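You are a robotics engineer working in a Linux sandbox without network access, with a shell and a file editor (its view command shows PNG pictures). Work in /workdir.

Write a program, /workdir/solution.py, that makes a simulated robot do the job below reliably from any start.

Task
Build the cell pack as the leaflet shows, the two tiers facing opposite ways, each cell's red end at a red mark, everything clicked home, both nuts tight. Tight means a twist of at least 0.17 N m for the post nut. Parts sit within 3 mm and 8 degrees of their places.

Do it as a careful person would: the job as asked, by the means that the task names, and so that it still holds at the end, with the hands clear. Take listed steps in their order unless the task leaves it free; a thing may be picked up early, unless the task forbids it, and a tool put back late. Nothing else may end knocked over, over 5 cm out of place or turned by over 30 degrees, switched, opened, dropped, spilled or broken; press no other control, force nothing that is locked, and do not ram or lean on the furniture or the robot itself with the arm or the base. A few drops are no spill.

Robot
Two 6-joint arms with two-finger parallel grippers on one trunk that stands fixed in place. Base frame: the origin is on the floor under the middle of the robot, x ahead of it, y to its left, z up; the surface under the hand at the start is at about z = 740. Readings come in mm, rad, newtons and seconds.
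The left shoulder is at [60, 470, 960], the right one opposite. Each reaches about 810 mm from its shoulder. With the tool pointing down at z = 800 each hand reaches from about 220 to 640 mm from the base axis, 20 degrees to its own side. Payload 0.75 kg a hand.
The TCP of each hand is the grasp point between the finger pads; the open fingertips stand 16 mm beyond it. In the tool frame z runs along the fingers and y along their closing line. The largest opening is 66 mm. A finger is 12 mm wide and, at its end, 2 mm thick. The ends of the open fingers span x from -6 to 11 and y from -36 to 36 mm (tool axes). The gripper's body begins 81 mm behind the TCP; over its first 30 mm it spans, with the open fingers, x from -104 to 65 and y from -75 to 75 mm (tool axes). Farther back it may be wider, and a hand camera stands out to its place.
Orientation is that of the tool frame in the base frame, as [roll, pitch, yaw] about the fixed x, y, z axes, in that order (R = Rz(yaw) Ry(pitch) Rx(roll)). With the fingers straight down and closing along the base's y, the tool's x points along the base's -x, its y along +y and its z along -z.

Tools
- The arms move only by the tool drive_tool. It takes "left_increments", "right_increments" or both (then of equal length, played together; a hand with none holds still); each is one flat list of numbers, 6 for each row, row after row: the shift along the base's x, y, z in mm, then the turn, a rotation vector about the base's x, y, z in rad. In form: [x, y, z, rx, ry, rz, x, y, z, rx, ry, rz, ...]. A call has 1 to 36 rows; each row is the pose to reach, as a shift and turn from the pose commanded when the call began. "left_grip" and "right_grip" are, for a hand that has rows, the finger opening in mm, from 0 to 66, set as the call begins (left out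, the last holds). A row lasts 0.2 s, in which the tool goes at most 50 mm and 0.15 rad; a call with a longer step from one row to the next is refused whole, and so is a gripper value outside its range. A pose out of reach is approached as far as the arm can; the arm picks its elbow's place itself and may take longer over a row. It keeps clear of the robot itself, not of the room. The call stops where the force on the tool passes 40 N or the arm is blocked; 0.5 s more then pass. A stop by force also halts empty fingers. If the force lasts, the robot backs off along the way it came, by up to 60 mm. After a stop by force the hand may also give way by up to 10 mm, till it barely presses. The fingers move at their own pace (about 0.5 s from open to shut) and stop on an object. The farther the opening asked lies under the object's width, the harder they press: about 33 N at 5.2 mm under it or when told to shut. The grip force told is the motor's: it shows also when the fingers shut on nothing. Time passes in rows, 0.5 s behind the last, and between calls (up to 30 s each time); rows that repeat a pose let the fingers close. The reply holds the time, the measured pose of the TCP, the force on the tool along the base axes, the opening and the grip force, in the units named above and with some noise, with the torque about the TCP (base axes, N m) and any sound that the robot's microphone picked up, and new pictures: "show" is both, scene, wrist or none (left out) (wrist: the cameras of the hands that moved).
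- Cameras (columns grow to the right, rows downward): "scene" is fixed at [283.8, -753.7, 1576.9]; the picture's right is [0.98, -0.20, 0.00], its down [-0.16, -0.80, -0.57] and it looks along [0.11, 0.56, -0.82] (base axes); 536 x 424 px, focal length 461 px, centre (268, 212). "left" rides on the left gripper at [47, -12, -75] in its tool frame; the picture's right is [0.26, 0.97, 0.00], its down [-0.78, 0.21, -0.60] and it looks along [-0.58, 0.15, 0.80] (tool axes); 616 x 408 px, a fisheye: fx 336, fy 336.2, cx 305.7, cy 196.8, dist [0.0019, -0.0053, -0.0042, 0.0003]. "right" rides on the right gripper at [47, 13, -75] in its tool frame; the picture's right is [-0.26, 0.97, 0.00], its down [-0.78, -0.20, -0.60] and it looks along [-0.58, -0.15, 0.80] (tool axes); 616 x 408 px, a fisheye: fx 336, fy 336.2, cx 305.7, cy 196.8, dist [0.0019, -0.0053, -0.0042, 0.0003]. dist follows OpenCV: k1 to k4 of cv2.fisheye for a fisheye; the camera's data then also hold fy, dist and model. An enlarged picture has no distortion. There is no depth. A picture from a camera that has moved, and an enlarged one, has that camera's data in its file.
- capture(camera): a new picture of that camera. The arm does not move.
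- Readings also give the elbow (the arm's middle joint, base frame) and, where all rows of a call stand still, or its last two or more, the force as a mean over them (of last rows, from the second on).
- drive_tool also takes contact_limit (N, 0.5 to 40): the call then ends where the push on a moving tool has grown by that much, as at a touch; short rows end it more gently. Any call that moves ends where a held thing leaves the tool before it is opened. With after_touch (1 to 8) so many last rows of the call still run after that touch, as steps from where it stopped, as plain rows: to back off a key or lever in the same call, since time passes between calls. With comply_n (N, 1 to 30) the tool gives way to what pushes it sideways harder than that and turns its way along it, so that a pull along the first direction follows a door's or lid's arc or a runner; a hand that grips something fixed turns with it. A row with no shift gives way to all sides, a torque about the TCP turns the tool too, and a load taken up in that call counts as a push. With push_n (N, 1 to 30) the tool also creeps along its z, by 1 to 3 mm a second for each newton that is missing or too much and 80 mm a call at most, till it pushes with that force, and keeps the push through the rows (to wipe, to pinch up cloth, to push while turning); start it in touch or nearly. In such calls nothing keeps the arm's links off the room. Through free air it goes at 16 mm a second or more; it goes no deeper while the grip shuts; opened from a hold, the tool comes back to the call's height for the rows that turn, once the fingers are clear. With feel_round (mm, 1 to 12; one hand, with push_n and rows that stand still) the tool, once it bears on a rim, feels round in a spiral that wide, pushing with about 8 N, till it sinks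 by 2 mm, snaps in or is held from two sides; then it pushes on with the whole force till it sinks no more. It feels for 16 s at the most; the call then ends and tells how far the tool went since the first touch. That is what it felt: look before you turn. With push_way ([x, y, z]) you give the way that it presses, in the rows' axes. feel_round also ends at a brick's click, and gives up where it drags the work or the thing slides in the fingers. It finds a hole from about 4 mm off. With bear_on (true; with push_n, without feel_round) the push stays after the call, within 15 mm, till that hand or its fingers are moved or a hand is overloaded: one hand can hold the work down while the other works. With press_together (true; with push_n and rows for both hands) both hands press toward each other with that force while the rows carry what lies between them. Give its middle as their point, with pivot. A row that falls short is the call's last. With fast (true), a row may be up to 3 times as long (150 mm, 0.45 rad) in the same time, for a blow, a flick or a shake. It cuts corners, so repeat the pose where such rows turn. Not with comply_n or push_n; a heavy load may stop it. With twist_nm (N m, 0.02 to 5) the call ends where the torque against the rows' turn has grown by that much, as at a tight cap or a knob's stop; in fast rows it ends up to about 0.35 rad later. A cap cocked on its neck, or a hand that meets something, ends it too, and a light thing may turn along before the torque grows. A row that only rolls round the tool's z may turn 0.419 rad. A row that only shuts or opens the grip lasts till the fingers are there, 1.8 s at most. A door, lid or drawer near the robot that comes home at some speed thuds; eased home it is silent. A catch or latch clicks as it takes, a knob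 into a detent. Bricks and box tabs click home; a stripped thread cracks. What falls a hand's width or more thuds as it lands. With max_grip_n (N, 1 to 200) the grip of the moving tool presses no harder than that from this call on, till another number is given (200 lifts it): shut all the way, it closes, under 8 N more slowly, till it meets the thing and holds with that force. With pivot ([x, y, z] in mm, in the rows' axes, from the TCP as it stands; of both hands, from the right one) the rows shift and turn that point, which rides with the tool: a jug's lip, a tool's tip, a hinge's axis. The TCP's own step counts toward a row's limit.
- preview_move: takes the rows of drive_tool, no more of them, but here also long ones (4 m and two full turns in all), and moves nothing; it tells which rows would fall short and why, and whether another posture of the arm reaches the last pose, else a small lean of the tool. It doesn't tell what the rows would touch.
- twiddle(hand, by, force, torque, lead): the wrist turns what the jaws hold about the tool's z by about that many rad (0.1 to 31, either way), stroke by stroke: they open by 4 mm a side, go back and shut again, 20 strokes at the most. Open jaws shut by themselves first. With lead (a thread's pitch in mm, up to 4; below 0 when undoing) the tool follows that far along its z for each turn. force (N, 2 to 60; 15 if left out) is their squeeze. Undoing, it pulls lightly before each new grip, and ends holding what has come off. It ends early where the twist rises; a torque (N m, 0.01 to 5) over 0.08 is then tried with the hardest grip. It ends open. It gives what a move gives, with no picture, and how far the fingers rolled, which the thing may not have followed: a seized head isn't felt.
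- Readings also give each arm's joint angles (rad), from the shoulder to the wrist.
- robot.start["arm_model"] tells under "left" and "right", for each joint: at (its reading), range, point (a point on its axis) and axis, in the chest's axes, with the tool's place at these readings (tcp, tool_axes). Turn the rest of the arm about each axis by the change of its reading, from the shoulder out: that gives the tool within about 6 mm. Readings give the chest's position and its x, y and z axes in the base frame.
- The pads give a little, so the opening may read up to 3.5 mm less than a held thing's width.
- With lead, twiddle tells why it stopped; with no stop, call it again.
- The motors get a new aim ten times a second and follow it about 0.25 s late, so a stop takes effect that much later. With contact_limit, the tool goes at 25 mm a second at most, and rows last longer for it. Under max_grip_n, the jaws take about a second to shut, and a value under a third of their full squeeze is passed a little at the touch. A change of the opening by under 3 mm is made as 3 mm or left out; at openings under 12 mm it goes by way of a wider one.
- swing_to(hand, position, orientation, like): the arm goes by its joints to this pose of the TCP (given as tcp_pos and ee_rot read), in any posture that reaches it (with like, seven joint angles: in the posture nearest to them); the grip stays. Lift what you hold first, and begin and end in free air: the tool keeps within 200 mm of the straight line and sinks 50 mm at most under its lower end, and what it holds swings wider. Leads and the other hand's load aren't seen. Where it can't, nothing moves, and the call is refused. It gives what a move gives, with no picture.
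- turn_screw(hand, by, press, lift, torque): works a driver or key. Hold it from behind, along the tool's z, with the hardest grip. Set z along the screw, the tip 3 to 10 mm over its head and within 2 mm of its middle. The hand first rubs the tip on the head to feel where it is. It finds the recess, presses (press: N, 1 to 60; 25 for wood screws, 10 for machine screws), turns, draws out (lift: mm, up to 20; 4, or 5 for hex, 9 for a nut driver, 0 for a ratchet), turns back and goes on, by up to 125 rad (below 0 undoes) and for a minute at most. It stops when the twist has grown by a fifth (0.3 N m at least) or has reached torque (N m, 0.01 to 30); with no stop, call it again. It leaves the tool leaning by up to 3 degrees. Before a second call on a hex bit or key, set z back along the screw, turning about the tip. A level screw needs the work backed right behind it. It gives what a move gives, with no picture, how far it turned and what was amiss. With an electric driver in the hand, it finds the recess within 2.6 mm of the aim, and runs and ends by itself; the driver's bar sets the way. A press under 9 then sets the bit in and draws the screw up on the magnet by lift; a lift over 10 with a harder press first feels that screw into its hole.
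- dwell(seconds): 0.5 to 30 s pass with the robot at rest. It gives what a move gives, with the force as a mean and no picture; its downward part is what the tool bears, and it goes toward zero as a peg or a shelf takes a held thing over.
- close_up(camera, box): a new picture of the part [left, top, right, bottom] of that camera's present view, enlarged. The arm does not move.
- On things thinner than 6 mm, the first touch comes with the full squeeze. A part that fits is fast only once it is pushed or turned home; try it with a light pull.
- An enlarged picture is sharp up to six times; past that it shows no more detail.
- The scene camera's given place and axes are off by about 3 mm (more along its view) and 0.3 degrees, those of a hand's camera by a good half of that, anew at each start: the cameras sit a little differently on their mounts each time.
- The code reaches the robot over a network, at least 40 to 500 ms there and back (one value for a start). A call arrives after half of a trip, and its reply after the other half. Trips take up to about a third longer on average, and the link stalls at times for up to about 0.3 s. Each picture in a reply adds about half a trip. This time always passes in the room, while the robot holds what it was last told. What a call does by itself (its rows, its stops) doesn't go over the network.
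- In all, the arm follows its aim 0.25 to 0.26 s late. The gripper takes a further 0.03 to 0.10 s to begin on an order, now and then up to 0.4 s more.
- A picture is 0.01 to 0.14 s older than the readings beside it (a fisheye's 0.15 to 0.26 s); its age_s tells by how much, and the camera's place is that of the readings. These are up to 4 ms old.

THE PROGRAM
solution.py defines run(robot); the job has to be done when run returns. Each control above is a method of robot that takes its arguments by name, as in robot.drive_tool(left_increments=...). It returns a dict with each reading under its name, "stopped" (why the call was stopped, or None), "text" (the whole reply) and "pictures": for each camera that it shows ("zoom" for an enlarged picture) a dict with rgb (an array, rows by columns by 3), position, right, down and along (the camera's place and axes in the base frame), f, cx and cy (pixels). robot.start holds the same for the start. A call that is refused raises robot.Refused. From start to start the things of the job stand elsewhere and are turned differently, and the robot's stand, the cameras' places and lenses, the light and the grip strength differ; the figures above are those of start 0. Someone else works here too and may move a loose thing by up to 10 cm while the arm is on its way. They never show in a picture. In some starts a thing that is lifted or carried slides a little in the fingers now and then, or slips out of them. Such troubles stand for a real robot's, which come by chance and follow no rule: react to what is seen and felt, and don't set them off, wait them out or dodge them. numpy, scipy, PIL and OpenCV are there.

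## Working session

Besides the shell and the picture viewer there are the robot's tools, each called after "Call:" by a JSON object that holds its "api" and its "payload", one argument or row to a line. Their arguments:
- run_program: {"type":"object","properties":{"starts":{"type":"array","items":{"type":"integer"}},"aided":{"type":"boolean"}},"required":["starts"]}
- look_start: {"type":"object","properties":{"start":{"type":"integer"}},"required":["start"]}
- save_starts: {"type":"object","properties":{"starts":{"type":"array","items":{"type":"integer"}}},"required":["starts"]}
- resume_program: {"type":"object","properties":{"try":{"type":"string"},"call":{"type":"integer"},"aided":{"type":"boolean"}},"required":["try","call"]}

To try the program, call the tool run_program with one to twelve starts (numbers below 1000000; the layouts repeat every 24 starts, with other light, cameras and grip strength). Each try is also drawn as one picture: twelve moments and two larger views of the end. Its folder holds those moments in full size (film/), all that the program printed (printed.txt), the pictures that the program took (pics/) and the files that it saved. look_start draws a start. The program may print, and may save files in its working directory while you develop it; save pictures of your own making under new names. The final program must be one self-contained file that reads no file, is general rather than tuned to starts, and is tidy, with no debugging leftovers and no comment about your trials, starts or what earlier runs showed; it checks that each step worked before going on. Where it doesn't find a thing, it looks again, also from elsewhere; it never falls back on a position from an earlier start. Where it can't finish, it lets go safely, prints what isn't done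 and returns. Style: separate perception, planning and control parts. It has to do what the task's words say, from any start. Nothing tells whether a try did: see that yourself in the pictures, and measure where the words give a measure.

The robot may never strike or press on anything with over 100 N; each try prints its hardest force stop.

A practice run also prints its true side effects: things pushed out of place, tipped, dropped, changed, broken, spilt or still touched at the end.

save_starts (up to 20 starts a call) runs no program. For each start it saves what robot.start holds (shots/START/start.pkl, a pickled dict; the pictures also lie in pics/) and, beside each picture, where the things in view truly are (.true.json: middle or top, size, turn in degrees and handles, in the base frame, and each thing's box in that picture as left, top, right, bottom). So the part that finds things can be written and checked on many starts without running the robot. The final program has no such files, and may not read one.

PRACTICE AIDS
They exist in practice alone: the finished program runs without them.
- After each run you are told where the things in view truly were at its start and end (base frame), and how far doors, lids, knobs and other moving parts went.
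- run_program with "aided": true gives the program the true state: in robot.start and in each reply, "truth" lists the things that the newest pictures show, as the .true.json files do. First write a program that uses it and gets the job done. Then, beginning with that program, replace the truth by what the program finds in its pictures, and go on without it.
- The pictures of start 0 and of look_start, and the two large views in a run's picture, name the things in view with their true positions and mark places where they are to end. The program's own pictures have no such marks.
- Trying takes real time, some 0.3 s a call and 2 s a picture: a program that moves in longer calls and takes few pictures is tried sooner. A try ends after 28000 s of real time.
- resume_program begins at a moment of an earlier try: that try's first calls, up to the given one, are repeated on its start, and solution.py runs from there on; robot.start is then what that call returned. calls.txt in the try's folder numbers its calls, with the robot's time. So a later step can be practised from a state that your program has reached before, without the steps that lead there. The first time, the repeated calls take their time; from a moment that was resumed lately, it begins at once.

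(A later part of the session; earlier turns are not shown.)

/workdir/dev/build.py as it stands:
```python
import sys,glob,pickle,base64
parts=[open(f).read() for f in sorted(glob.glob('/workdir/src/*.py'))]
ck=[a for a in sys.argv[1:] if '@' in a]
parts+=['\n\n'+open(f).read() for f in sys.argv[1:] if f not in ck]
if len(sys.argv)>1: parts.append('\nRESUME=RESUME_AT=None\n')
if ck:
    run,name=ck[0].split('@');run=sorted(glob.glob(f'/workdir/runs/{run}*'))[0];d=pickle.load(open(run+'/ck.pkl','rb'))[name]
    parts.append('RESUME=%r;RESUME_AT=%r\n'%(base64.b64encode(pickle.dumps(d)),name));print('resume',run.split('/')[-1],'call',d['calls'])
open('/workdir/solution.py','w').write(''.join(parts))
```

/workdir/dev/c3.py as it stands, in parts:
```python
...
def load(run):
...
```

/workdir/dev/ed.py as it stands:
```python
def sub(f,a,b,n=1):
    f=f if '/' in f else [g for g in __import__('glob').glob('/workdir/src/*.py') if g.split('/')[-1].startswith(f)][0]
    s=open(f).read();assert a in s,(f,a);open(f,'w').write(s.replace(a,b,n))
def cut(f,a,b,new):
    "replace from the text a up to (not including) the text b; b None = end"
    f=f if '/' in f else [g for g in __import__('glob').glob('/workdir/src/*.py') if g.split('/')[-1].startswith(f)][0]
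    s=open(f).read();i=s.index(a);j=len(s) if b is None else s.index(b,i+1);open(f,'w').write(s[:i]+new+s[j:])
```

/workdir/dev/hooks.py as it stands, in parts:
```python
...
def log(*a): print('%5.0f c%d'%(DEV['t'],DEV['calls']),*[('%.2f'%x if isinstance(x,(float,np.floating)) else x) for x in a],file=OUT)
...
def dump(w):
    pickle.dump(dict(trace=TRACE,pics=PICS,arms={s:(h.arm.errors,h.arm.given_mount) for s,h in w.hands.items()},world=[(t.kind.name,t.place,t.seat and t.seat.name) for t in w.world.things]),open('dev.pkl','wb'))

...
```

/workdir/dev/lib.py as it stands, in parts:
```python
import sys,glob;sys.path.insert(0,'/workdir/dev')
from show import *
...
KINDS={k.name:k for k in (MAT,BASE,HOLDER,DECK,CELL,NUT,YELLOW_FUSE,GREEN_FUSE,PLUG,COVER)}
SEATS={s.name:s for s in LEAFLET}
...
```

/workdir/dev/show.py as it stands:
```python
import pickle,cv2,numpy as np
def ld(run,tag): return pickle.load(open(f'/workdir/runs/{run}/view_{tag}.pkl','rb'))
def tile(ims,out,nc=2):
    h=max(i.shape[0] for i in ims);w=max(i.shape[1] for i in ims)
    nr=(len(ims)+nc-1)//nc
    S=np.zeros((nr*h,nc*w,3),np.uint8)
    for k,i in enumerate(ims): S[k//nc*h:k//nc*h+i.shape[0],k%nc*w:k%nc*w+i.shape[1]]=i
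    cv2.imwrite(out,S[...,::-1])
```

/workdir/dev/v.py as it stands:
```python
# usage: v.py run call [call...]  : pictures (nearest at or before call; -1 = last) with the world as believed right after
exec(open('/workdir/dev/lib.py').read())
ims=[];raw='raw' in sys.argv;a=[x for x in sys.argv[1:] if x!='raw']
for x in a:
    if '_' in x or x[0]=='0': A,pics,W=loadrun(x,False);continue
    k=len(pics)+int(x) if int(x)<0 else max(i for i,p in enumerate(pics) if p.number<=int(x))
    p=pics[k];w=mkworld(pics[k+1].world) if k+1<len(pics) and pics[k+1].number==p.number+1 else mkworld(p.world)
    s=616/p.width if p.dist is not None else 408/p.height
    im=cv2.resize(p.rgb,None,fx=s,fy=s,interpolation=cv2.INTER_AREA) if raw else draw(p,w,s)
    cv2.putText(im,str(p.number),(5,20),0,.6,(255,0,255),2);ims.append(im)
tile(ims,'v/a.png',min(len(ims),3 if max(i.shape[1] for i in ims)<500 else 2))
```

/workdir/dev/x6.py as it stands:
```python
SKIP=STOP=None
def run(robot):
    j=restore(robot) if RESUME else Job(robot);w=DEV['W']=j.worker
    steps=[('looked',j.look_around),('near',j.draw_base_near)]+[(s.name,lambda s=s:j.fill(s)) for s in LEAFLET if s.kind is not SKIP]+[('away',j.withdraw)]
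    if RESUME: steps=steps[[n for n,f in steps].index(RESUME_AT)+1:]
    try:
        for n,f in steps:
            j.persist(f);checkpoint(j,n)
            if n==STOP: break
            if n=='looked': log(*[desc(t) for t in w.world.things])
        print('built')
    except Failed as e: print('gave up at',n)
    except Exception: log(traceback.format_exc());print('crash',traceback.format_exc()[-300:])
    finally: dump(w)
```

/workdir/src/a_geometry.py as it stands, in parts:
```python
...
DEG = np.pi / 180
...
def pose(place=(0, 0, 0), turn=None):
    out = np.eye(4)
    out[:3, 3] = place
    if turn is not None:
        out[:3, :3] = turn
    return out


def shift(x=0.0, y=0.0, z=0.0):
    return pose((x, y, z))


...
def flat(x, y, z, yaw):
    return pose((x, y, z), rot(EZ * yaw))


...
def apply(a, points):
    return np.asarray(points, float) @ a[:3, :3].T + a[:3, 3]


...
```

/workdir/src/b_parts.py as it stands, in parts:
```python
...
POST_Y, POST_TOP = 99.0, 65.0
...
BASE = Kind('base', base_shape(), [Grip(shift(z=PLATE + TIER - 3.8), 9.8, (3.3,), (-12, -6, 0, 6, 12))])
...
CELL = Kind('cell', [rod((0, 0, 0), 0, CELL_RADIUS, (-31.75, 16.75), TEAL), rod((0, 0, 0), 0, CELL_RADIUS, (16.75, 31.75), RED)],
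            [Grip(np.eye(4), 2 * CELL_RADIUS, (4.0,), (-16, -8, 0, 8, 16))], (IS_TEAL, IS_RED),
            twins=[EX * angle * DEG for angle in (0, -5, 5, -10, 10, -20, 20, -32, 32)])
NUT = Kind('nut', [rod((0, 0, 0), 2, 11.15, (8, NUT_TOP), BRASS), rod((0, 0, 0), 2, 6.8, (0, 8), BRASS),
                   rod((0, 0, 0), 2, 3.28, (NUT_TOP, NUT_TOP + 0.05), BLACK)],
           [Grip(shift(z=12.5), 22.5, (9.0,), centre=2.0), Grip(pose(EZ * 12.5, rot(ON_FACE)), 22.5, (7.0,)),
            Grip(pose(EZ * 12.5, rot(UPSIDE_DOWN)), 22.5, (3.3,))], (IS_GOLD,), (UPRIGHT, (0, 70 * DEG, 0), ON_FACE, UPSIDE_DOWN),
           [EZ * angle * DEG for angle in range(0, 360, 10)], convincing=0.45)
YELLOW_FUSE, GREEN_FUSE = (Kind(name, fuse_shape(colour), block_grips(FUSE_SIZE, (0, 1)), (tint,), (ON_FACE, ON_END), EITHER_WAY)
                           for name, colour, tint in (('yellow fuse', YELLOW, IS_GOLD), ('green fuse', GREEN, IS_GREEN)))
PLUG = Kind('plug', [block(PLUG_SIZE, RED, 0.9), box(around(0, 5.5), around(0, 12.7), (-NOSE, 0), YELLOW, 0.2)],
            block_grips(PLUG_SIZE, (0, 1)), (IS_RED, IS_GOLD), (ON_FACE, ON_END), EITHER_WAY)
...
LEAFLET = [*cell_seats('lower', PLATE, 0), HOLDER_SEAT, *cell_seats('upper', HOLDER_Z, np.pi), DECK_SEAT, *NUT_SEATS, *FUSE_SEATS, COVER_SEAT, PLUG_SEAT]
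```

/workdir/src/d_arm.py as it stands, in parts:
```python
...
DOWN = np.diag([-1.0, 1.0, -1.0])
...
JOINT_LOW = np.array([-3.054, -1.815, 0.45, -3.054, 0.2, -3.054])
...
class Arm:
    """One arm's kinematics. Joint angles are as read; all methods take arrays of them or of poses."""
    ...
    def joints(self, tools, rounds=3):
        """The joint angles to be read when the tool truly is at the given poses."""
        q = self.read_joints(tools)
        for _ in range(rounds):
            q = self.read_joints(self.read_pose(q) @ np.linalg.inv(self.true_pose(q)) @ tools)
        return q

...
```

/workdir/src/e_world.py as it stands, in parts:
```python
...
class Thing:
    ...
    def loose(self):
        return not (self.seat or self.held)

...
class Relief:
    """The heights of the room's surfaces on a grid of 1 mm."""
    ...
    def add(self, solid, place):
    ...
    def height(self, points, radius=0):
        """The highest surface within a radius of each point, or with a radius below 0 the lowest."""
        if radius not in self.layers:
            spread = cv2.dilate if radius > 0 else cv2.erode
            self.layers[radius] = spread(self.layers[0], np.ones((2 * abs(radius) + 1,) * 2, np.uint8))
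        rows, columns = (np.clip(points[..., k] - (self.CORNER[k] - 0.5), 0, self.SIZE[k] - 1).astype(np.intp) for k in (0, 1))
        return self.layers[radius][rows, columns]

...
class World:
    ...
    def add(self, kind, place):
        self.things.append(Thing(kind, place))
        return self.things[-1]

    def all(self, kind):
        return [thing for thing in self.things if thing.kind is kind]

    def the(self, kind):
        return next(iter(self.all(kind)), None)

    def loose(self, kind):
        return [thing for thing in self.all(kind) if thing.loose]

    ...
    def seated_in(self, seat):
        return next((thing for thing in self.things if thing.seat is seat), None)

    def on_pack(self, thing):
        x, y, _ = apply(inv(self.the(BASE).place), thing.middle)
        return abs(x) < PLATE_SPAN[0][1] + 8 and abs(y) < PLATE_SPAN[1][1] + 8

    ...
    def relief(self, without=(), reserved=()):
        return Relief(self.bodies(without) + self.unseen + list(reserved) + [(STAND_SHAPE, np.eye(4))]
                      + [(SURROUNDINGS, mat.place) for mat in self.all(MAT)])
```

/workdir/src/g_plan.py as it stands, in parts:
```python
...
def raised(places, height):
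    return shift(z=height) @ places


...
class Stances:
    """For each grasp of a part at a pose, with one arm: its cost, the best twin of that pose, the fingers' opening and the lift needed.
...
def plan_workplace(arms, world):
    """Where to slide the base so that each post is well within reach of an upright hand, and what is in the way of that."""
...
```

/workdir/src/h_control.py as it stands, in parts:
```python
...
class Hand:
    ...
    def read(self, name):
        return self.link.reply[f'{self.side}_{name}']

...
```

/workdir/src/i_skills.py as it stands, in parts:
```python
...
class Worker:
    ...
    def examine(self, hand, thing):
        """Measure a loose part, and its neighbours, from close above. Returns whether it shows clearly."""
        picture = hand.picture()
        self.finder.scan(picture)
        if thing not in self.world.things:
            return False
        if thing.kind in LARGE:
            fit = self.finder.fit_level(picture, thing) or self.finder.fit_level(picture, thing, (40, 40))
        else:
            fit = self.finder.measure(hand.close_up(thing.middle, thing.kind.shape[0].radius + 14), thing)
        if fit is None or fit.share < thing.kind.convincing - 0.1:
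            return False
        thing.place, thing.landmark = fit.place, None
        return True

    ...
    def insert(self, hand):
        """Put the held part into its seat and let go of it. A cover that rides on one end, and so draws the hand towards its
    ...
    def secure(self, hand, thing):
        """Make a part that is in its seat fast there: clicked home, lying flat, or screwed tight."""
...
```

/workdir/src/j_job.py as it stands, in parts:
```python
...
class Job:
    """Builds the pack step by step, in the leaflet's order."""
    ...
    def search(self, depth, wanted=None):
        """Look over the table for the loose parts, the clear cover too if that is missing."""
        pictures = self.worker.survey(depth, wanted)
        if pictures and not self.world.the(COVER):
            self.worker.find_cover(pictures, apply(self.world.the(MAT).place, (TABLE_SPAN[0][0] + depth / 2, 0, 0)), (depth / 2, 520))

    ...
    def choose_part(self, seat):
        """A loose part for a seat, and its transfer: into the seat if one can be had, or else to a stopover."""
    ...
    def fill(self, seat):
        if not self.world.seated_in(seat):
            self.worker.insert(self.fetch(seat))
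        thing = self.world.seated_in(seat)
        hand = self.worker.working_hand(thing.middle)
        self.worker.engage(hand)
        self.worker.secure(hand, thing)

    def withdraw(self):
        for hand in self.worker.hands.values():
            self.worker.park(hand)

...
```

View /workdir/v/a.png

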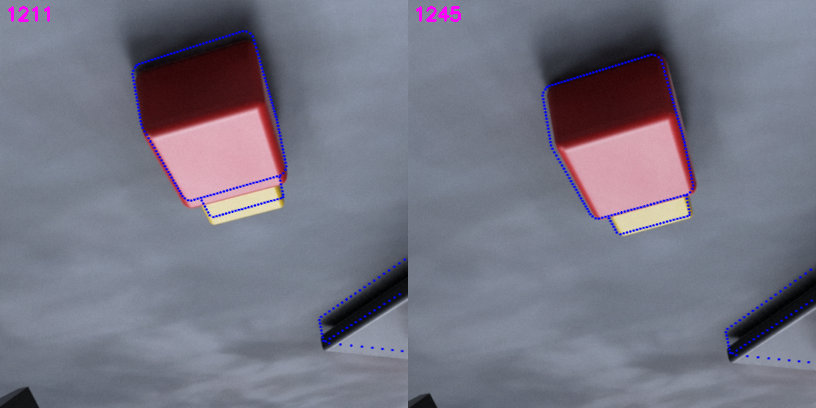

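```bash
cd /workdir; sed -n 66,234p src/f_find.py; python3 dev/v.py 043_start18 989 1021
```

```text
        picture.recalibrate()
        return picture.camera @ seen

    def ground(self, points, radius=0):
        """The level of the table, the mat or a large part under points: the highest within a radius, or for one below 0 the lowest."""
        x, y, _ = np.moveaxis(apply(inv(self.world.the(MAT).place), points), -1, 0)
        level = np.where((MAT_SPAN[0][0] < x) & (x < MAT_SPAN[0][1]) & (np.abs(y) < MAT_SPAN[1][1]), MAT_Z, TABLE_Z)
        return np.maximum(level, self.world.platforms().height(points, radius))[()]

    def on_table(self, points, margin=0):
        x, y, _ = np.moveaxis(apply(inv(self.world.the(MAT).place), points), -1, 0)
        return (x > TABLE_SPAN[0][0] - margin) & (x < MAT_SPAN[0][1]) & (np.abs(y) < TABLE_SPAN[1][1]) & ((y > -440) | (x < -20))

    def neighbours(self, point, without=()):
        """The bodies that may hide something at a point or lie behind it."""
        return [(thing.kind.shape, thing.place) for thing in self.world.things if thing not in without
                and thing.kind is not COVER and np.linalg.norm(thing.middle - point) < 80 + thing.kind.shape[0].radius]

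    def refit(self, picture, kind, place, without=(), reach=3.0, height_doubt=1.0):
        """Fit a small part near a pose. The fit's share is lessened where the part's tint is missing."""
        others = self.neighbours(place[:3, 3], without)
        fit = fit_shape([picture], kind.shape, place, [5, 5, height_doubt, 0.15, 0.15, 0.15], others, reach, spacing=5)
        fit.share *= min(1.0, 1.3 * self.tinted_share(picture, kind, fit.place, others)[0])
        return fit

    def measure(self, picture, thing):
        """Fit a small part in an enlarged picture, which also tells its height and how it leans.

        A fuse's blades show faintly, so of its poses the one counts that explains the most edges, not the one that hides them.
        """
        def fitted(place):
            for reach in (4, 1.5):
                fit = self.refit(picture, kind, self.grounded(picture, kind, place), [thing], reach, 4)
                place = fit.place
            return fit

        def variants(place, steps):
            middle = apply(place, kind.shape[0].middle)
            return [shift(*middle + step[:3]) @ spin(step[3:]) @ shift(*-middle) @ place for step in steps]

        def best_of(places):
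            return max(map(fitted, places), key=lambda fit: fit.share * (fit.count if bladed else 1))

        kind, sight, bladed = thing.kind, thing.middle - picture.camera[:3, 3], thing.kind in (YELLOW_FUSE, GREEN_FUSE)
        steps = np.vstack([np.r_[sight * 8 / sight[2], 0, 0, 0], np.eye(6)[3:] * 0.45])
        best = fitted(thing.place)
        if bladed or (best.share < kind.convincing + 0.1 and kind.tints):
            best = best_of([best.place, self.identify(picture, kind, picture.pixels(thing.middle), [thing]).place])
        for _ in range(3):
            if bladed:
                best = best_of([best.place] + variants(best.place, [np.r_[0, 0, 0, np.pi * best.place[:3, 0]]]))
            if best.share > kind.convincing + 0.1:
                break
            before, best = best, best_of([best.place] + variants(best.place, np.vstack([steps, -steps])))
            if best.share < before.share + 0.03:
                break
        return best

    def grounded(self, picture, kind, place):
        """A pose moved along the line of sight till the part neither floats nor lies under the ground."""
        points, sight = apply(place, kind.skin), place[:3, 3] - picture.camera[:3, 3]
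        over_lowest, over_highest = ((points[:, 2] - self.ground(points, radius)).min() for radius in (-4, 2))
        if kind is COVER:
            over_lowest = max(over_lowest, points[:, 2].min() - MAT_Z)
        return shift(*sight * (max(-2 - over_lowest, 0) - max(over_highest - 4, 0)) / sight[2]) @ place

    def tinted_share(self, picture, kind, place, others):
        """Of each coloured piece of a part, the least share that has its tint where it shows, and the least share that shows."""
        view, coloured, showing = inv(picture.camera), 1.0, 1.0
        for solid, core, tint in zip(kind.shape, kind.cores, kind.tints):
            pixels = picture.pixels(apply(place, core))
            rays = picture.rays(pixels)
            depth, colour, _ = cast([(kind.shape, view @ place)], rays)
            shows = picture.inside(pixels, 3) & (cast(picture.screens + [(solids, view @ at) for solids, at in others], rays)[0] > depth - 3)
            own, showing = shows & (colour == solid.colour).all(1), min(showing, shows.mean())
            if own.mean() > 0.25:
                rgb = picture.sample(pixels[own], picture.rgb)
                glare = 0.7 * ramp(rgb[:, :2].min(1) / max(np.quantile(picture.rgb[::4, ::4, :2].min(2), 0.998), 200), 0.8, 0.9)
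                coloured = min(coloured, float(np.maximum(tints(rgb[None])[0, :, tint], glare).mean()))
        return coloured, showing

    def identify(self, picture, kind, pixel, without=()):
        """The best fit of a kind of part to the patch of colour at a pixel."""
        line = picture.on_level(np.tile(pixel, (40, 1)), np.linspace(MAT_Z + 88, MAT_Z + 10, 40)[:, None])
        grounds = self.ground(line, -1)
        ground = grounds[np.argmax(np.r_[line[:-1, 2] < grounds[:-1] + 10, True])]
        point = picture.on_level(pixel, ground + 10)
        nearby = [([solid for solid in with_tints(solids, kind.tints) if apply(at, solid.points)[:, 2].max() > ground - 3], at)
                  for solids, at in self.neighbours(point, without)]
        size, fits = kind.shape[0].radius + 14, []
        for rest in kind.rests:
            yaws = [0] if kind is NUT and abs(rest[2, 2]) > 0.9 else np.arange(0, 360, 15) * DEG
            guess = search_shape(picture, kind.shape, shift(*point[:2], ground) @ rest, ground + 10, (size, size), (22, 22), yaws, 1.5, nearby)[1]
            middle = apply(guess, kind.shape[0].middle)
            for turn in (0,) if kind is CELL or len(yaws) == 1 else (0, np.pi):
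                fits.append(self.refit(picture, kind, flat(*middle, turn) @ shift(*-middle) @ guess, without))
                fits[-1].share *= 1 if rest is kind.rests[0] else 0.9
        best = max(fits, key=lambda fit: fit.share)
        return self.refit(picture, kind, self.grounded(picture, kind, best.place), without, 1.5)

    def recheck(self, picture, thing):
        """A new fit of a known small part, or None if too little of it shows."""
        if picture.scale(thing.middle) < 0.9 or self.tinted_share(picture, thing.kind, thing.place, self.neighbours(thing.middle, [thing]))[1] < 0.6:
            return None
        fit = self.refit(picture, thing.kind, thing.place, [thing])
        if fit.share < 0.7:
            again = self.refit(picture, thing.kind, self.refit(picture, thing.kind, thing.place, [thing], 8.0).place, [thing])
            fit = again if again.share > fit.share else fit
        return fit

    def crowded(self, kind, place):
        """Whether a part would be inside another one."""
        return any(solid.distance(apply(inv(at) @ place, kind.cores[0])).min() < 0
                   for solids, at in self.neighbours(place[:3, 3]) if solids is not MAT.shape for solid in solids)

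    def discover(self, picture, free):
        """Yield the kind and fit of each coloured part that lies on the pixels that are free for its tint."""
        free = free & (tints(picture.rgb) > 0.5)
        pixels = np.argwhere(free.any(2))[:, ::-1]
        points = picture.on_level(pixels, MAT_Z + 5)
        usable = picture.clear(pixels) & self.on_table(points, 30) & (np.linalg.norm(points - picture.camera[:3, 3], axis=1) < 380)
        free[pixels[~usable, 1], pixels[~usable, 0]] = False
        for kinds in ((CELL,), (PLUG,), (GREEN_FUSE,), (YELLOW_FUSE, NUT)):
            while True:
                _, labels, sizes, middles = cv2.connectedComponentsWithStats(free[..., kinds[0].tints[0]].astype(np.uint8))
                k = 1 + sizes[1:, 4].argmax() if len(sizes) > 1 else 0
                if not k or sizes[k, 4] < (300 if CELL in kinds else 110) * picture.scale(picture.on_level(middles[k], MAT_Z)) ** 2:
                    break
                fit, kind = max(((self.identify(picture, kind, middles[k]), kind) for kind in kinds), key=lambda pair: pair[0].share)
                covered = picture.silhouette(kind.shape, fit.place, 3.0)
                if fit.share > 0.55 and self.tinted_share(picture, kind, fit.place, [])[1] > 0.6 and (covered & (labels == k)).any():
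                    yield kind, fit
                    free[covered] = False
                else:
                    free[labels == k] = False

    @staticmethod
    def account_for(picture, free, thing, place):
        """Strike out of the pixels that are free for each tint those of a known thing; a seated plate hides what is under it."""
        if thing.kind not in LARGE:
            free[picture.silhouette(thing.kind.shape, place, 4.0)] = False
            return
        if thing.seat:
            free[picture.silhouette(thing.kind.shape[:1], place, 0)] = True
        for tint in range(free.shape[2]):
            free[picture.silhouette(with_tints(thing.kind.shape, [tint]), place, 4.0), tint] = False

    def scan(self, picture):
        """Refit the coloured loose parts that a picture shows, add those that are new and forget those that are gone."""
        world, free, doubtful = self.world, np.ones((picture.height, picture.width, 4), bool), []
        for thing in world.pack() + [thing for thing in world.things if thing not in world.pack()]:
            fit = self.recheck(picture, thing) if thing.kind.tints and thing.loose else None
            if fit is not None and fit.share < 0.5:
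                doubtful.append(thing)
                world.things.remove(thing)
            elif thing.kind not in (MAT, COVER):
                self.account_for(picture, free, thing, thing.place if fit is None else fit.place)
                if fit is not None and fit.share * fit.count > 0.7 * thing.evidence:
                    thing.place, thing.evidence = fit.place, fit.share * fit.count
        for kind, fit in self.discover(picture, free):
            if not self.crowded(kind, fit.place):
                same = [old for old in doubtful if old.kind is kind and np.linalg.norm(old.place[:3, 3] - fit.place[:3, 3]) < 30]
                thing = doubtful.pop(doubtful.index(same[0])) if same else Thing(kind, fit.place)
                thing.place, thing.evidence = fit.place, fit.share * fit.count
                world.things.append(thing)
        for thing in doubtful:
            if not self.crowded(thing.kind, thing.place) and self.tinted_share(picture, thing.kind, thing.place, self.neighbours(thing.middle))[0] > 0.3:
                world.things.append(thing)
```

View /workdir/v/a.png

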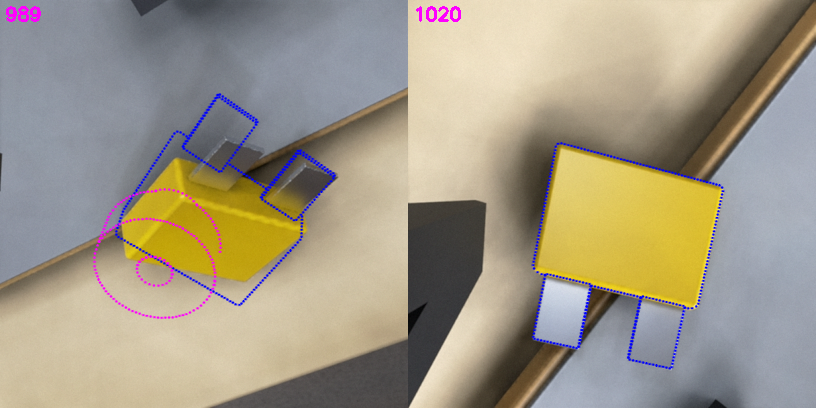

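```bash
cd /workdir; cat > /tmp/e3.py <<'E'
import sys;sys.path.insert(0,'/workdir/dev')
from ed import *
sub('e','''    def on_pack(self, thing):''','''    def used_up(self, kind):
        return all(self.seated_in(seat) for seat in LEAFLET if seat.kind is kind)

    def on_pack(self, thing):''')
sub('f','''        for kinds in ((CELL,), (PLUG,), (GREEN_FUSE,), (YELLOW_FUSE, NUT)):
            while True:''','''        for alike in ((CELL,), (PLUG,), (GREEN_FUSE,), (YELLOW_FUSE, NUT)):
            kinds = [kind for kind in alike if not self.world.used_up(kind)]
            while kinds:''')
sub('j','''        self.worker.secure(hand, thing)
''','''        self.worker.secure(hand, thing)
        if self.world.used_up(seat.kind):
            for phantom in self.world.loose(seat.kind):
                self.world.things.remove(phantom)
''')
sub('i',"if fit is None or fit.share < thing.kind.convincing - 0.1:","if fit is None or fit.share < thing.kind.convincing * (0.85 - 0.1 * min(thing.failures, 2)):")
E
python3 /tmp/e3.py
cat > /tmp/wp.py <<'E'
exec(open('/workdir/dev/lib.py').read())
import time
def ckworld(run,name):
    d=pickle.load(open(f'/workdir/runs/{run}/ck.pkl','rb'))[name];w=World();w.unseen=[];arms=[]
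    for n,t in d['things']: x=w.add(KINDS[n],None);x.__dict__.update(t,kind=KINDS[n],seat=t['seat'] and SEATS[t['seat']])
    for s,v in d['hands'].items(): a=Arm(s,v['arm'][0]);a.errors=v['arm'][1];arms.append(a)
    return w,arms
if __name__=='__main__':
  for run in sorted(glob.glob('/workdir/runs/04[23]_start*')):
    run=run.split('/')[-1];w,arms=ckworld(run,'looked');t=time.time();goal,way=plan_workplace(arms,w)
    slack=min(a.joints(pose(apply(goal,(0,a.sign*POST_Y,POST_TOP+15)),DOWN),1)[2]-JOINT_LOW[2] for a in arms)
    print(run,'base',w.the(BASE).place[:2,3].round(),'goal',goal[:2,3],'slack %.2f'%slack,[t.kind.name[:4] for t in way],'%.1fs'%(time.time()-t))
E
python3 /tmp/wp.py; cp /tmp/wp.py dev/wp.py
```

```text
042_start1 base [532.  56.] goal [472.5  30. ] slack 0.29 ['cove'] 2.0s
042_start10 base [565.  48.] goal [462.5  24. ] slack 0.46 ['gree', 'plug', 'yell', 'nut'] 1.9s
042_start11 base [571. -78.] goal [510.   0.] slack 0.24 ['uppe', 'cell', 'cell', 'cove'] 1.9s
042_start12 base [ 583. -103.] goal [520.   0.] slack 0.12 ['uppe', 'cell', 'plug'] 1.7s
042_start14 base [537.  29.] goal [490.   6.] slack 0.39 ['plug', 'nut', 'cove'] 2.4s
042_start15 base [572. -15.] goal [467.5   0. ] slack 0.57 ['gree', 'yell', 'nut', 'cove'] 2.3s
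042_start6 base [573.  45.] goal [467.5  18. ] slack 0.47 ['gree', 'cove'] 2.0s
042_start8 base [534. -48.] goal [495.   0.] slack 0.37 ['uppe', 'yell'] 2.9s
043_start11 base [571. -79.] goal [465. -36.] slack 0.36 ['cell', 'cell', 'cell', 'nut', 'cove'] 2.1s
043_start12 base [ 583. -103.] goal [517.5   0. ] slack 0.15 ['uppe', 'cell', 'plug'] 1.8s
043_start17 base [528. -68.] goal [490.   6.] slack 0.37 ['uppe', 'cove'] 3.1s
043_start18 base [519.  22.] goal [472.5   0. ] slack 0.51 ['plug', 'cell', 'cove'] 2.7s
043_start20 base [528. -57.] goal [467.5   0. ] slack 0.55 ['uppe', 'gree', 'cove'] 2.9s
043_start21 base [527.  43.] goal [462.5  24. ] slack 0.45 ['nut', 'cove'] 2.5s
043_start22 base [524. -84.] goal [487.5   0. ] slack 0.41 ['uppe', 'cell', 'plug', 'cove'] 2.8s
043_start23 base [580. -37.] goal [475.   0.] slack 0.52 ['cell', 'nut', 'cove'] 2.2s
```

```bash
cd /workdir; cat > dev/mc.py <<'E'
__name__='x';exec(open('/workdir/dev/wp.py').read())
rng=np.random.default_rng(int(sys.argv[1]));N=int(sys.argv[2])
names=[s.name for s in LEAFLET]
for n in range(N):
    run=rng.choice(['043_start18','043_start20','043_start11','043_start21','043_start23','043_start22'])
    seat=SEATS[rng.choice(['yellow fuse','plug','right nut','cover','upper cell 4','green fuse'])]
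    w,arms=ckworld(run,names[names.index(seat.name)-1]);kind=seat.kind
    w.things=[t for t in w.things if not(t.loose and t.kind is kind)];rel=w.relief();B=w.the(BASE).place
    while 1:
        k=rng.integers(len(kind.rests)) if rng.random()<.3 else 0
        p=flat(B[0,3]+rng.uniform(-200,120),rng.uniform(-260,260),0,rng.uniform(0,6.3))@kind.rests[k];pts=apply(p,kind.skin);h=rel.height(pts,1)
        if h.max()<754.5 and h.min()>739 and h.max()-np.median(h)<5: break
    p=raised(p,rel.height(pts,0).max() if h.max()<751 else 753.7);t=w.add(kind,p)
    j=Job.__new__(Job);j.world,j.arms=w,arms;t0=time.time();_,plan=j.choose_part(seat)
    print(run[4:],seat.name,k,(t.middle-B[:3,3]).round(),'NONE' if plan is None else 'seat' if plan.seat else 'stop','%.0fs'%(time.time()-t0),flush=True)
    if plan is None: pickle.dump((run,seat.name,p),open(f'/tmp/none_{sys.argv[1]}_{n}.pkl','wb'))
E
(python3 dev/mc.py 1 400 > /tmp/mc1.txt 2>&1 &) ; python3 dev/build.py dev/hooks.py dev/x6.py 043_start12@'green fuse'; sleep 45; cat /tmp/mc1.txt
```

```text
resume 043_start12 call 1095
start11 cover 0 [114. 275.   9.] stop 3s
start20 cover 2 [110.   7.  20.] stop 3s
start18 right nut 0 [ -4. 222.  13.] stop 1s
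start21 upper cell 4 0 [-109.  155.    9.] seat 0s
start21 upper cell 4 0 [ 68. 171.   9.] seat 0s
start21 plug 0 [ 104. -202.    5.] seat 0s
start11 green fuse 0 [ 62. 231.   3.] seat 0s
start20 plug 0 [-128.  173.    5.] seat 0s
start23 upper cell 4 0 [ 119. -149.    9.] stop 2s
start20 yellow fuse 1 [  27. -191.   15.] stop 1s
start23 yellow fuse 0 [-87. -29.   5.] seat 0s
start11 yellow fuse 0 [112. 172.   5.] stop 1s
start23 upper cell 4 0 [101.  90.   9.] seat 0s
start21 yellow fuse 0 [ -68. -132.    5.] seat 0s
start22 upper cell 4 0 [  44. -132.    9.] stop 2s
start18 green fuse 1 [-143.  102.   14.] seat 0s
start21 yellow fuse 1 [-181. -239.    4.] stop 2s
start23 upper cell 4 0 [ 55. 214.   9.] seat 0s
start23 cover 0 [103. -84.   9.] NONE 1s
start11 yellow fuse 0 [-115.  -19.   -5.] stop 2s
start20 right nut 2 [ 112. -259.   10.] stop 0s
start11 yellow fuse 0 [  41. -165.    5.] seat 0s
start21 right nut 3 [   1. -181.    4.] stop 1s
start20 right nut 0 [ 60. 217.  12.] stop 1s
start23 right nut 0 [-135.  -83.    2.] seat 0s
start18 yellow fuse 0 [112. 100.   4.] stop 1s
start22 right nut 0 [ 60. 245.  12.] stop 1s
start21 right nut 2 [101. 214.  10.] stop 4s
start20 green fuse 0 [-136.  -96.    4.] seat 0s
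start20 plug 0 [ 108. -176.    5.] seat 0s
start11 right nut 0 [-133.  289.    2.] stop 1s
start11 green fuse 0 [107. 166.   3.] stop 1s
start23 cover 0 [ 90. 204.   9.] stop 3s
start23 plug 0 [ 85. -44.   5.] NONE 0s
start11 plug 0 [  52. -210.    5.] seat 0s
start21 plug 0 [-83. 183.   5.] seat 0s
start18 cover 0 [ 97. 199.  10.] stop 2s
start18 upper cell 4 0 [-173.  -98.   -0.] seat 0s
start23 upper cell 4 0 [ 92. 110.   9.] seat 0s
start23 upper cell 4 0 [ 87. 118.   9.] seat 0s
start11 upper cell 4 0 [ 85. 106.   9.] seat 0s
start21 upper cell 4 0 [-125. -257.    9.] seat 0s
start11 green fuse 0 [ -92. -186.    3.] seat 0s
start18 upper cell 4 0 [ 83. 198.  10.] seat 0s
```

Call:
{"api": "resume_program", "payload": {
  "try": "043_start12",
  "call": 1095
}}

```text
start 12: the program ran to its end; ended at 2189 s after 101 calls; force stops 1, the hardest at 40 N; side effects: none; picture: runs/044_start12/film.png
truly, at the start (base frame, mm): pack base middle [574.0, -103.0, 782.0], turned -90.0 degrees; upper cell holder middle [577.0, 167.0, 761.0], turned 90.0 degrees; fuse deck middle [578.0, -373.0, 767.0], turned -90.0 degrees; lithium cell middle [395.0, 44.0, 759.0], turned 70.0 degrees; lithium cell middle [482.0, 73.0, 759.0], turned 51.0 degrees; lithium cell middle [330.0, 140.0, 749.0], turned -149.0 degrees; lithium cell middle [427.0, 186.0, 759.0], turned -90.0 degrees; lithium cell middle [482.0, 273.0, 759.0], turned 153.0 degrees; lithium cell middle [410.0, 295.0, 759.0], turned -122.0 degrees; lithium cell middle [428.0, -278.0, 759.0], turned 90.0 degrees; lithium cell middle [428.0, -316.0, 759.0], turned -90.0 degrees; lithium cell middle [506.0, -313.0, 759.0], turned -1.0 degrees; lithium cell middle [428.0, -392.0,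 759.0], turned -90.0 degrees; lithium cell middle [467.0, -525.0, 749.0], turned -95.0 degrees; lithium cell middle [330.0, -476.0, 749.0], turned 46.0 degrees; post nut middle [380.0, -160.0, 758.0], turned 79.0 degrees
truly, at the end (base frame, mm): pack base middle [509.0, 1.0, 782.0], turned -91.0 degrees; upper cell holder middle [512.0, 1.0, 791.0], turned 89.0 degrees; fuse deck middle [513.0, 1.0, 812.0], turned -90.0 degrees; post nut middle [514.0, 100.0, 816.0], turned 88.0 degrees; post nut middle [511.0, -98.0, 816.0], turned 109.0 degrees; yellow blade fuse middle [513.0, 20.0, 827.0], turned 90.0 degrees; green blade fuse middle [513.0, -18.0, 827.0], turned 90.0 degrees; fuse hood middle [513.0, 1.0, 828.0], turned 89.0 degrees; arming link middle [484.0, -55.0, 825.0], turned 89.0 degrees; purple t-shirt middle [654.0, -691.0, 786.0], its own corners (two of the hem, then the upper outer ends) [[752.0, -734.0, 742.0], [720.0, -715.0, 741.0], [750.0, -652.0, 771.0], [750.0, -665.0, 744.0]], the middle of its top edge [595.0, -670.0, 819.0], 12% lying open
built
```

```bash
cd /workdir; wc -l /tmp/mc1.txt; grep -c NONE /tmp/mc1.txt; grep NONE /tmp/mc1.txt; pgrep -f mc.py; grep -v 'pack True' runs/044_start12/log.txt | grep -E 'approach|enter|press|FAILED|feel|snap|click' | cut -c1-140
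```

```text
400 /tmp/mc1.txt
47
start23 cover 0 [103. -84.   9.] NONE 1s
start23 plug 0 [ 85. -44.   5.] NONE 0s
start21 green fuse 0 [-154.  232.   -6.] NONE 0s
start21 yellow fuse 0 [ 74. -94.   5.] NONE 0s
start20 plug 0 [ 115. -105.    5.] NONE 0s
start23 right nut 0 [ 76. -56.  12.] NONE 0s
start22 yellow fuse 0 [120.   4.   4.] NONE 0s
start22 plug 0 [ 65. -30.   5.] NONE 0s
start22 cover 0 [ 104. -156.   10.] NONE 1s
start18 yellow fuse 0 [114.  26.   4.] NONE 0s
start23 cover 0 [ 120. -148.    9.] NONE 1s
start20 yellow fuse 1 [62. 73. 15.] NONE 0s
start20 yellow fuse 0 [ 13. 145.   5.] NONE 0s
start18 plug 1 [105. 140.   8.] NONE 0s
start20 right nut 0 [ 81. -77.  12.] NONE 0s
start20 yellow fuse 0 [ 75. -92.   5.] NONE 0s
start11 plug 0 [73. 69.  5.] NONE 0s
start21 cover 0 [117.  39.   9.] NONE 1s
start22 plug 0 [69. 46.  5.] NONE 0s
start22 cover 0 [118.  53.  10.] NONE 1s
start21 yellow fuse 0 [81. 86.  5.] NONE 0s
start22 plug 0 [88. 33.  5.] NONE 0s
start20 green fuse 0 [80. 95.  4.] NONE 0s
start23 green fuse 1 [93. 11. 14.] NONE 1s
start18 plug 0 [111.  56.   5.] NONE 0s
start18 plug 0 [ 65. -42.   5.] NONE 0s
start23 green fuse 0 [105. -84.   4.] NONE 0s
start23 cover 0 [107.  13.   9.] NONE 1s
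start11 right nut 2 [ 64. 116.  11.] NONE 0s
start20 plug 0 [98. 44.  5.] NONE 0s
start22 upper cell 4 0 [95. 18.  9.] NONE 0s
start20 green fuse 0 [113. -88.   4.] NONE 0s
start22 upper cell 4 0 [105.  -9.   9.] NONE 0s
start20 yellow fuse 0 [ 86. -35.   5.] NONE 0s
start23 green fuse 0 [ 73. -62.   4.] NONE 0s
start22 right nut 0 [120.  28.  12.] NONE 0s
start20 plug 1 [122.  23.   8.] NONE 0s
start21 green fuse 0 [ 85. -12.   4.] NONE 0s
start18 upper cell 4 0 [ 67. -10.  10.] NONE 0s
start11 green fuse 1 [95. 39. 13.] NONE 0s
start22 yellow fuse 0 [  97. -107.    4.] NONE 0s
start20 plug 0 [ 72. -75.   5.] NONE 0s
start21 plug 0 [-145.  -69.   -5.] NONE 0s
start23 right nut 0 [117.  32.  12.] NONE 0s
start11 upper cell 4 0 [86. 21.  9.] NONE 0s
start22 upper cell 4 0 [77. 17.  9.] NONE 0s
start20 right nut 1 [67. 27. 11.] NONE 0s
    0 c1095 approach l cove(371 -49 762 y-118 e0) cost 4.91 tilts 40 45 w 40.20 52.20 to [342.  200.1 780. ]
 2049 c1115 approach r cove(339 182 780 y-12 e0) cost 3.83 tilts 68 23 w 20.00 32.00 to cover
 2099 c1143   enter cover 0.00 [7.32 7.89] 
 2114 c1152   text ['heard: snap']
 2115 c1153   press 6 [1.78 0.74 1.25] from [1.38 0.57 2.64] tilt30 [14. 12. 13.]
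 2118 c1155 approach r plug(341 -132 746 y180 e39) cost 2.89 tilts 32 60 w 16.60 28.60 to plug
 2172 c1186   press 3 [ 0.42 -0.88 -1.03] from [ 0.89 -0.2   4.84] tilt58 [6. 6. 3.]
 2174 c1189   enter plug 0.00 [2.75 2.74] 
 2177 c1190   text ['heard: snap']
 2178 c1191   press 6 [ 0.69 -0.7   1.64] from [ 0.93 -0.46  2.75] tilt58 [-1. -0. 12.]
```

```bash
cd /workdir; cat > /tmp/sl.py <<'E'
import glob,re
for f in sorted(glob.glob('/workdir/runs/04*/log.txt')):
    L=open(f).read().split('\n');base=None
    for i,l in enumerate(L):
        m=re.search(r'pack True \[.*\] \[(.*)\]',l)
        if m: base=[round(float(x)) for x in m.group(1).split()][:2]
        if 'slipped' in l:
            g=[x for x in L[:i] if 'grasp miss' in x][-1];a=[x for x in L[:i] if 'approach' in x][-1]
            lf=next((x for x in L[i:i+30] if 'look_for' in x),'');nx=next((x for x in L[i:] if 'approach' in x),'')
            print(f.split('/')[-2],'dt',int(l.split()[0])-int(g.split()[0]),'from',re.search(r'\w+\([^)]*\)',a).group(0)[:20],'at',(re.search(r'\([^)]*\)',lf) or [''])[0][:14],'base',base,'next',(re.search(r'\w+\([^)]*\)',nx) or [''])[0][:20])
E
python3 /tmp/sl.py; sed -n 235,268p src/f_find.py
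```

```text
040_start0 dt 5 from nut(355 -239 762 y0  at (439 -151 818  base [481, 4] next 
040_start3 dt 6 from uppe(529 310 751 y-1 at (473 12 834 y- base [473, 11] next 
041_start1 dt 2 from cell(379 418 759 y-1 at  base [464, 36] next 
041_start1 dt 3 from cell(379 418 759 y-1 at  base [464, 36] next 
041_start1 dt 4 from cell(379 418 759 y-1 at  base [464, 36] next 
041_start1 dt 5 from cell(379 418 759 y-1 at  base [464, 36] next 
041_start1 dt 6 from cell(379 418 759 y-1 at  base [464, 36] next 
041_start1 dt 7 from cell(379 418 759 y-1 at  base [464, 36] next 
041_start6 dt 6 from cell(334 -165 749 y- at  base [468, 16] next 
041_start6 dt 7 from cell(334 -165 749 y- at  base [468, 16] next 
041_start6 dt 8 from cell(334 -165 749 y- at  base [468, 16] next 
041_start6 dt 9 from cell(334 -165 749 y- at  base [468, 16] next 
041_start6 dt 9 from cell(334 -165 749 y- at  base [468, 16] next 
041_start6 dt 10 from cell(334 -165 749 y- at  base [468, 16] next 
043_start12 dt 5 from cell(425 -392 759 y1 at (490 -293 794  base [522, 1] next cell(460 -335 759 y3
043_start17 dt 6 from cell(310 -454 756 y6 at (312 -447 800  base [468, 8] next cell(287 -425 748 y2
043_start17 dt 6 from cell(376 -361 759 y2 at (440 -255 792  base [468, 8] next cell(375 -322 759 y1
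043_start17 dt 2 from cell(417 -304 759 y0 at (418 -305 779  base [467, 8] next cell(420 -304 759 y-
043_start21 dt 6 from cove(283 -46 761 y90 at (385 -20 838 y base [454, 20] next cove(333 -30 762 y90

    def track_pack(self, picture, reach=4.0):
        """Measure where the pack stands. Returns whether it was found."""
        pack = self.world.pack()
        shape, others, place = self.world.pack_shape(), self.world.bodies(without=pack), pack[0].place
        fit = Fit(flat(*place[:2, 3], MAT_Z, heading(place[:, 0])))
        for limit, spread in ((reach, [5, 5, 1, 0.005, 0.005, 0.03]), (1.5, [2, 2, 2, 0.01, 0.01, 0.02])):
            fit = fit_shape([picture], shape, fit.place, spread, others, limit)
        if fit.share > 0.5 and fit.count > 40:
            self.world.move_pack(fit.place)
            return True
        return False

    def fit_held(self, picture, thing):
        """Fit the part that is between the fingers: it can only have slid and turned in their plane."""
        others, axes, best = self.neighbours(thing.middle, [thing]), picture.tool[:3, :3], Fit(thing.place)
        for slid, turned in ((0, 0), (4, 0), (8, 0), (2, 0.2), (2, -0.2)):
            about = shift(*apply(picture.tool, TIP))
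            fit = Fit(shift(z=-slid) @ about @ spin(axes[:, 1] * turned) @ inv(about) @ thing.place)
            for reach in (4, 1.5):
                fit = fit_shape([picture], thing.kind.shape, fit.place, [2, 1, 1, 0.03, 0.1, 0.03], others, reach, 5, axes)
            best = max(best, fit, key=lambda one: one.share)
            if best.share > thing.kind.convincing + 0.1:
                break
        return best

    def fit_seated(self, picture, thing, above=0.0):
        """Fit a part that is in its seat or about a height above it. Returns the fit, and the part's pose in the seat's frame."""
        home, others = self.world.the(BASE).place @ thing.seat.home, self.neighbours(thing.middle, [thing])
        fits = [fit_shape([picture], thing.kind.shape, shift(z=z) @ home, [0.3, 0.3, 4, 0.02, 0.02, 0.01], others, 2.5, 5)
                for z in {0.0, above / 2, above}]
        best = max(fits, key=lambda fit: fit.share)
        return best, inv(home) @ best.place
```

```bash
cd /workdir; cat > /tmp/nn.py <<'E'
__name__='x';exec(open('/workdir/dev/wp.py').read())
names=[s.name for s in LEAFLET];tot=np.zeros(5,int)
for f in sorted(glob.glob('/tmp/none_1_*.pkl')):
    run,sn,p=pickle.load(open(f,'rb'));seat=SEATS[sn];w,arms=ckworld(run,names[names.index(sn)-1]);kind=seat.kind
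    w.things=[t for t in w.things if not(t.loose and t.kind is kind)];t=w.add(kind,p);rel=w.relief([t]);B=w.the(BASE).place
    def ok(place,spreads,give): return any(np.isfinite(Stances(a,rel,kind,place,spreads,give).costs).any() for a in arms)
    yawed=lambda d: flat(*t.middle,d*DEG)@shift(*-t.middle)@p
    r=[ok(p,Stances.PICKING,1.0),ok(p,Stances.PICKING,3.0),any(ok(yawed(d),((20,0),),1.0) for d in(-30,-15,15,30)),any(ok(yawed(d),((20,0),),3.0) for d in(-45,-30,-15,15,30,45))]
    old=Relief.TIGHT;Relief.TIGHT=((1,.2),(2,.5),(3,1));r.append(ok(p,Stances.PICKING,2.0));Relief.TIGHT=old
    tot+=r;print(sn[:4],(t.middle-B[:3,3]).round()[:2],np.array(r,int),end='; ')
print(tot)
E
python3 /tmp/nn.py; grep -n 'def hand_cloud' -A22 src/*.py | cut -d- -f3- | cut -c1-170
```

```text
yell [ 13. 145.] [0 0 1 1 0]; plug [105. 140.] [0 0 1 1 0]; righ [ 81. -77.] [0 0 0 0 1]; yell [ 75. -92.] [0 0 0 1 0]; plug [73. 69.] [0 0 0 0 0]; cove [117.  39.] [0 1 1 1 1]; plug [69. 46.] [0 0 0 0 0]; cove [118.  53.] [0 0 0 0 0]; cove [103. -84.] [0 1 1 1 1]; yell [81. 86.] [0 0 1 1 0]; plug [88. 33.] [0 0 0 0 0]; gree [80. 95.] [0 1 1 1 1]; gree [93. 11.] [0 0 0 1 0]; plug [111.  56.] [0 0 0 0 0]; plug [ 65. -42.] [0 0 0 0 0]; gree [105. -84.] [0 0 1 1 0]; cove [107.  13.] [0 0 0 0 0]; righ [ 64. 116.] [0 1 1 1 1]; plug [98. 44.] [0 0 0 1 0]; uppe [95. 18.] [0 0 0 0 0]; gree [113. -88.] [0 0 1 1 0]; uppe [105.  -9.] [0 0 0 0 0]; yell [ 86. -35.] [0 0 0 0 0]; gree [ 73. -62.] [0 0 0 0 0]; righ [120.  28.] [0 0 0 0 0]; plug [122.  23.] [0 0 0 0 0]; gree [ 85. -12.] [0 0 0 0 0]; uppe [ 67. -10.] [0 0 0 0 0]; plug [ 85. -44.] [0 0 0 0 0]; gree [95. 39.] [0 0 0 0 0]; yell [  97. -107.] [0 0 1 1 0]; plug [ 72. -75.] [0 0 0 0 1]; plug [-145.  -69.] [0 0 0 0 0]; righ [117.  32.] [0 0 0 1 1]; uppe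 [86. 21.] [0 0 0 1 1]; uppe [77. 17.] [0 0 0 0 0]; righ [67. 27.] [0 0 0 0 0]; gree [-154.  232.] [0 1 0 1 1]; yell [ 74. -94.] [0 0 0 1 0]; plug [ 115. -105.] [0 0 1 1 1]; righ [ 76. -56.] [0 0 0 0 0]; yell [120.   4.] [0 0 0 0 0]; plug [ 65. -30.] [0 0 0 0 0]; cove [ 104. -156.] [0 0 1 1 1]; yell [114.  26.] [0 0 0 0 0]; cove [ 120. -148.] [0 0 1 1 0]; yell [62. 73.] [0 0 0 0 0]; [ 0  5 13 20 11]
src/d_arm.py:41:def hand_cloud(narrow, wide):
    """Points on the fingertips at two openings, on the fingers' shanks, and on the hand's body."""
    tips = skin([Solid(finger_points(side, gap, (0, 18)), FINGER) for side in (-1, 1) for gap in {narrow, wide}], 2.0)
    shanks = skin(finger_shape(wide), 6.0)
    body = [box((-40, 40), (-75, 75), (-81, -130), FINGER), box((25, 66), (-30, 30), (-68, -110), FINGER),
            box((-104, -30), (-35, 35), (-85, -140), FINGER), box((-45, 45), (-45, 45), (-130, -230), FINGER)]
    return tips, shanks[shanks[:, 2] < TIP[2] - 18], skin(body, 20.0)


def turns(axis, angles):
    """Rotation matrices about one of the axes (0, 1 or 2), for an array of angles."""
    out = np.zeros(np.shape(angles) + (3, 3))
    a, b = (axis + 1) % 3, (axis + 2) % 3
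    out[..., axis, axis] = 1
    out[..., a, a] = out[..., b, b] = np.cos(angles)
    out[..., b, a] = np.sin(angles)
    out[..., a, b] = -out[..., b, a]
    return out


def poses(places, rotations):
    out = np.zeros(np.broadcast_shapes(np.shape(places)[:-1], np.shape(rotations)[:-2]) + (4, 4))
    out[..., :3, :3], out[..., :3, 3], out[..., 3, 3] = rotations, places, 1
```

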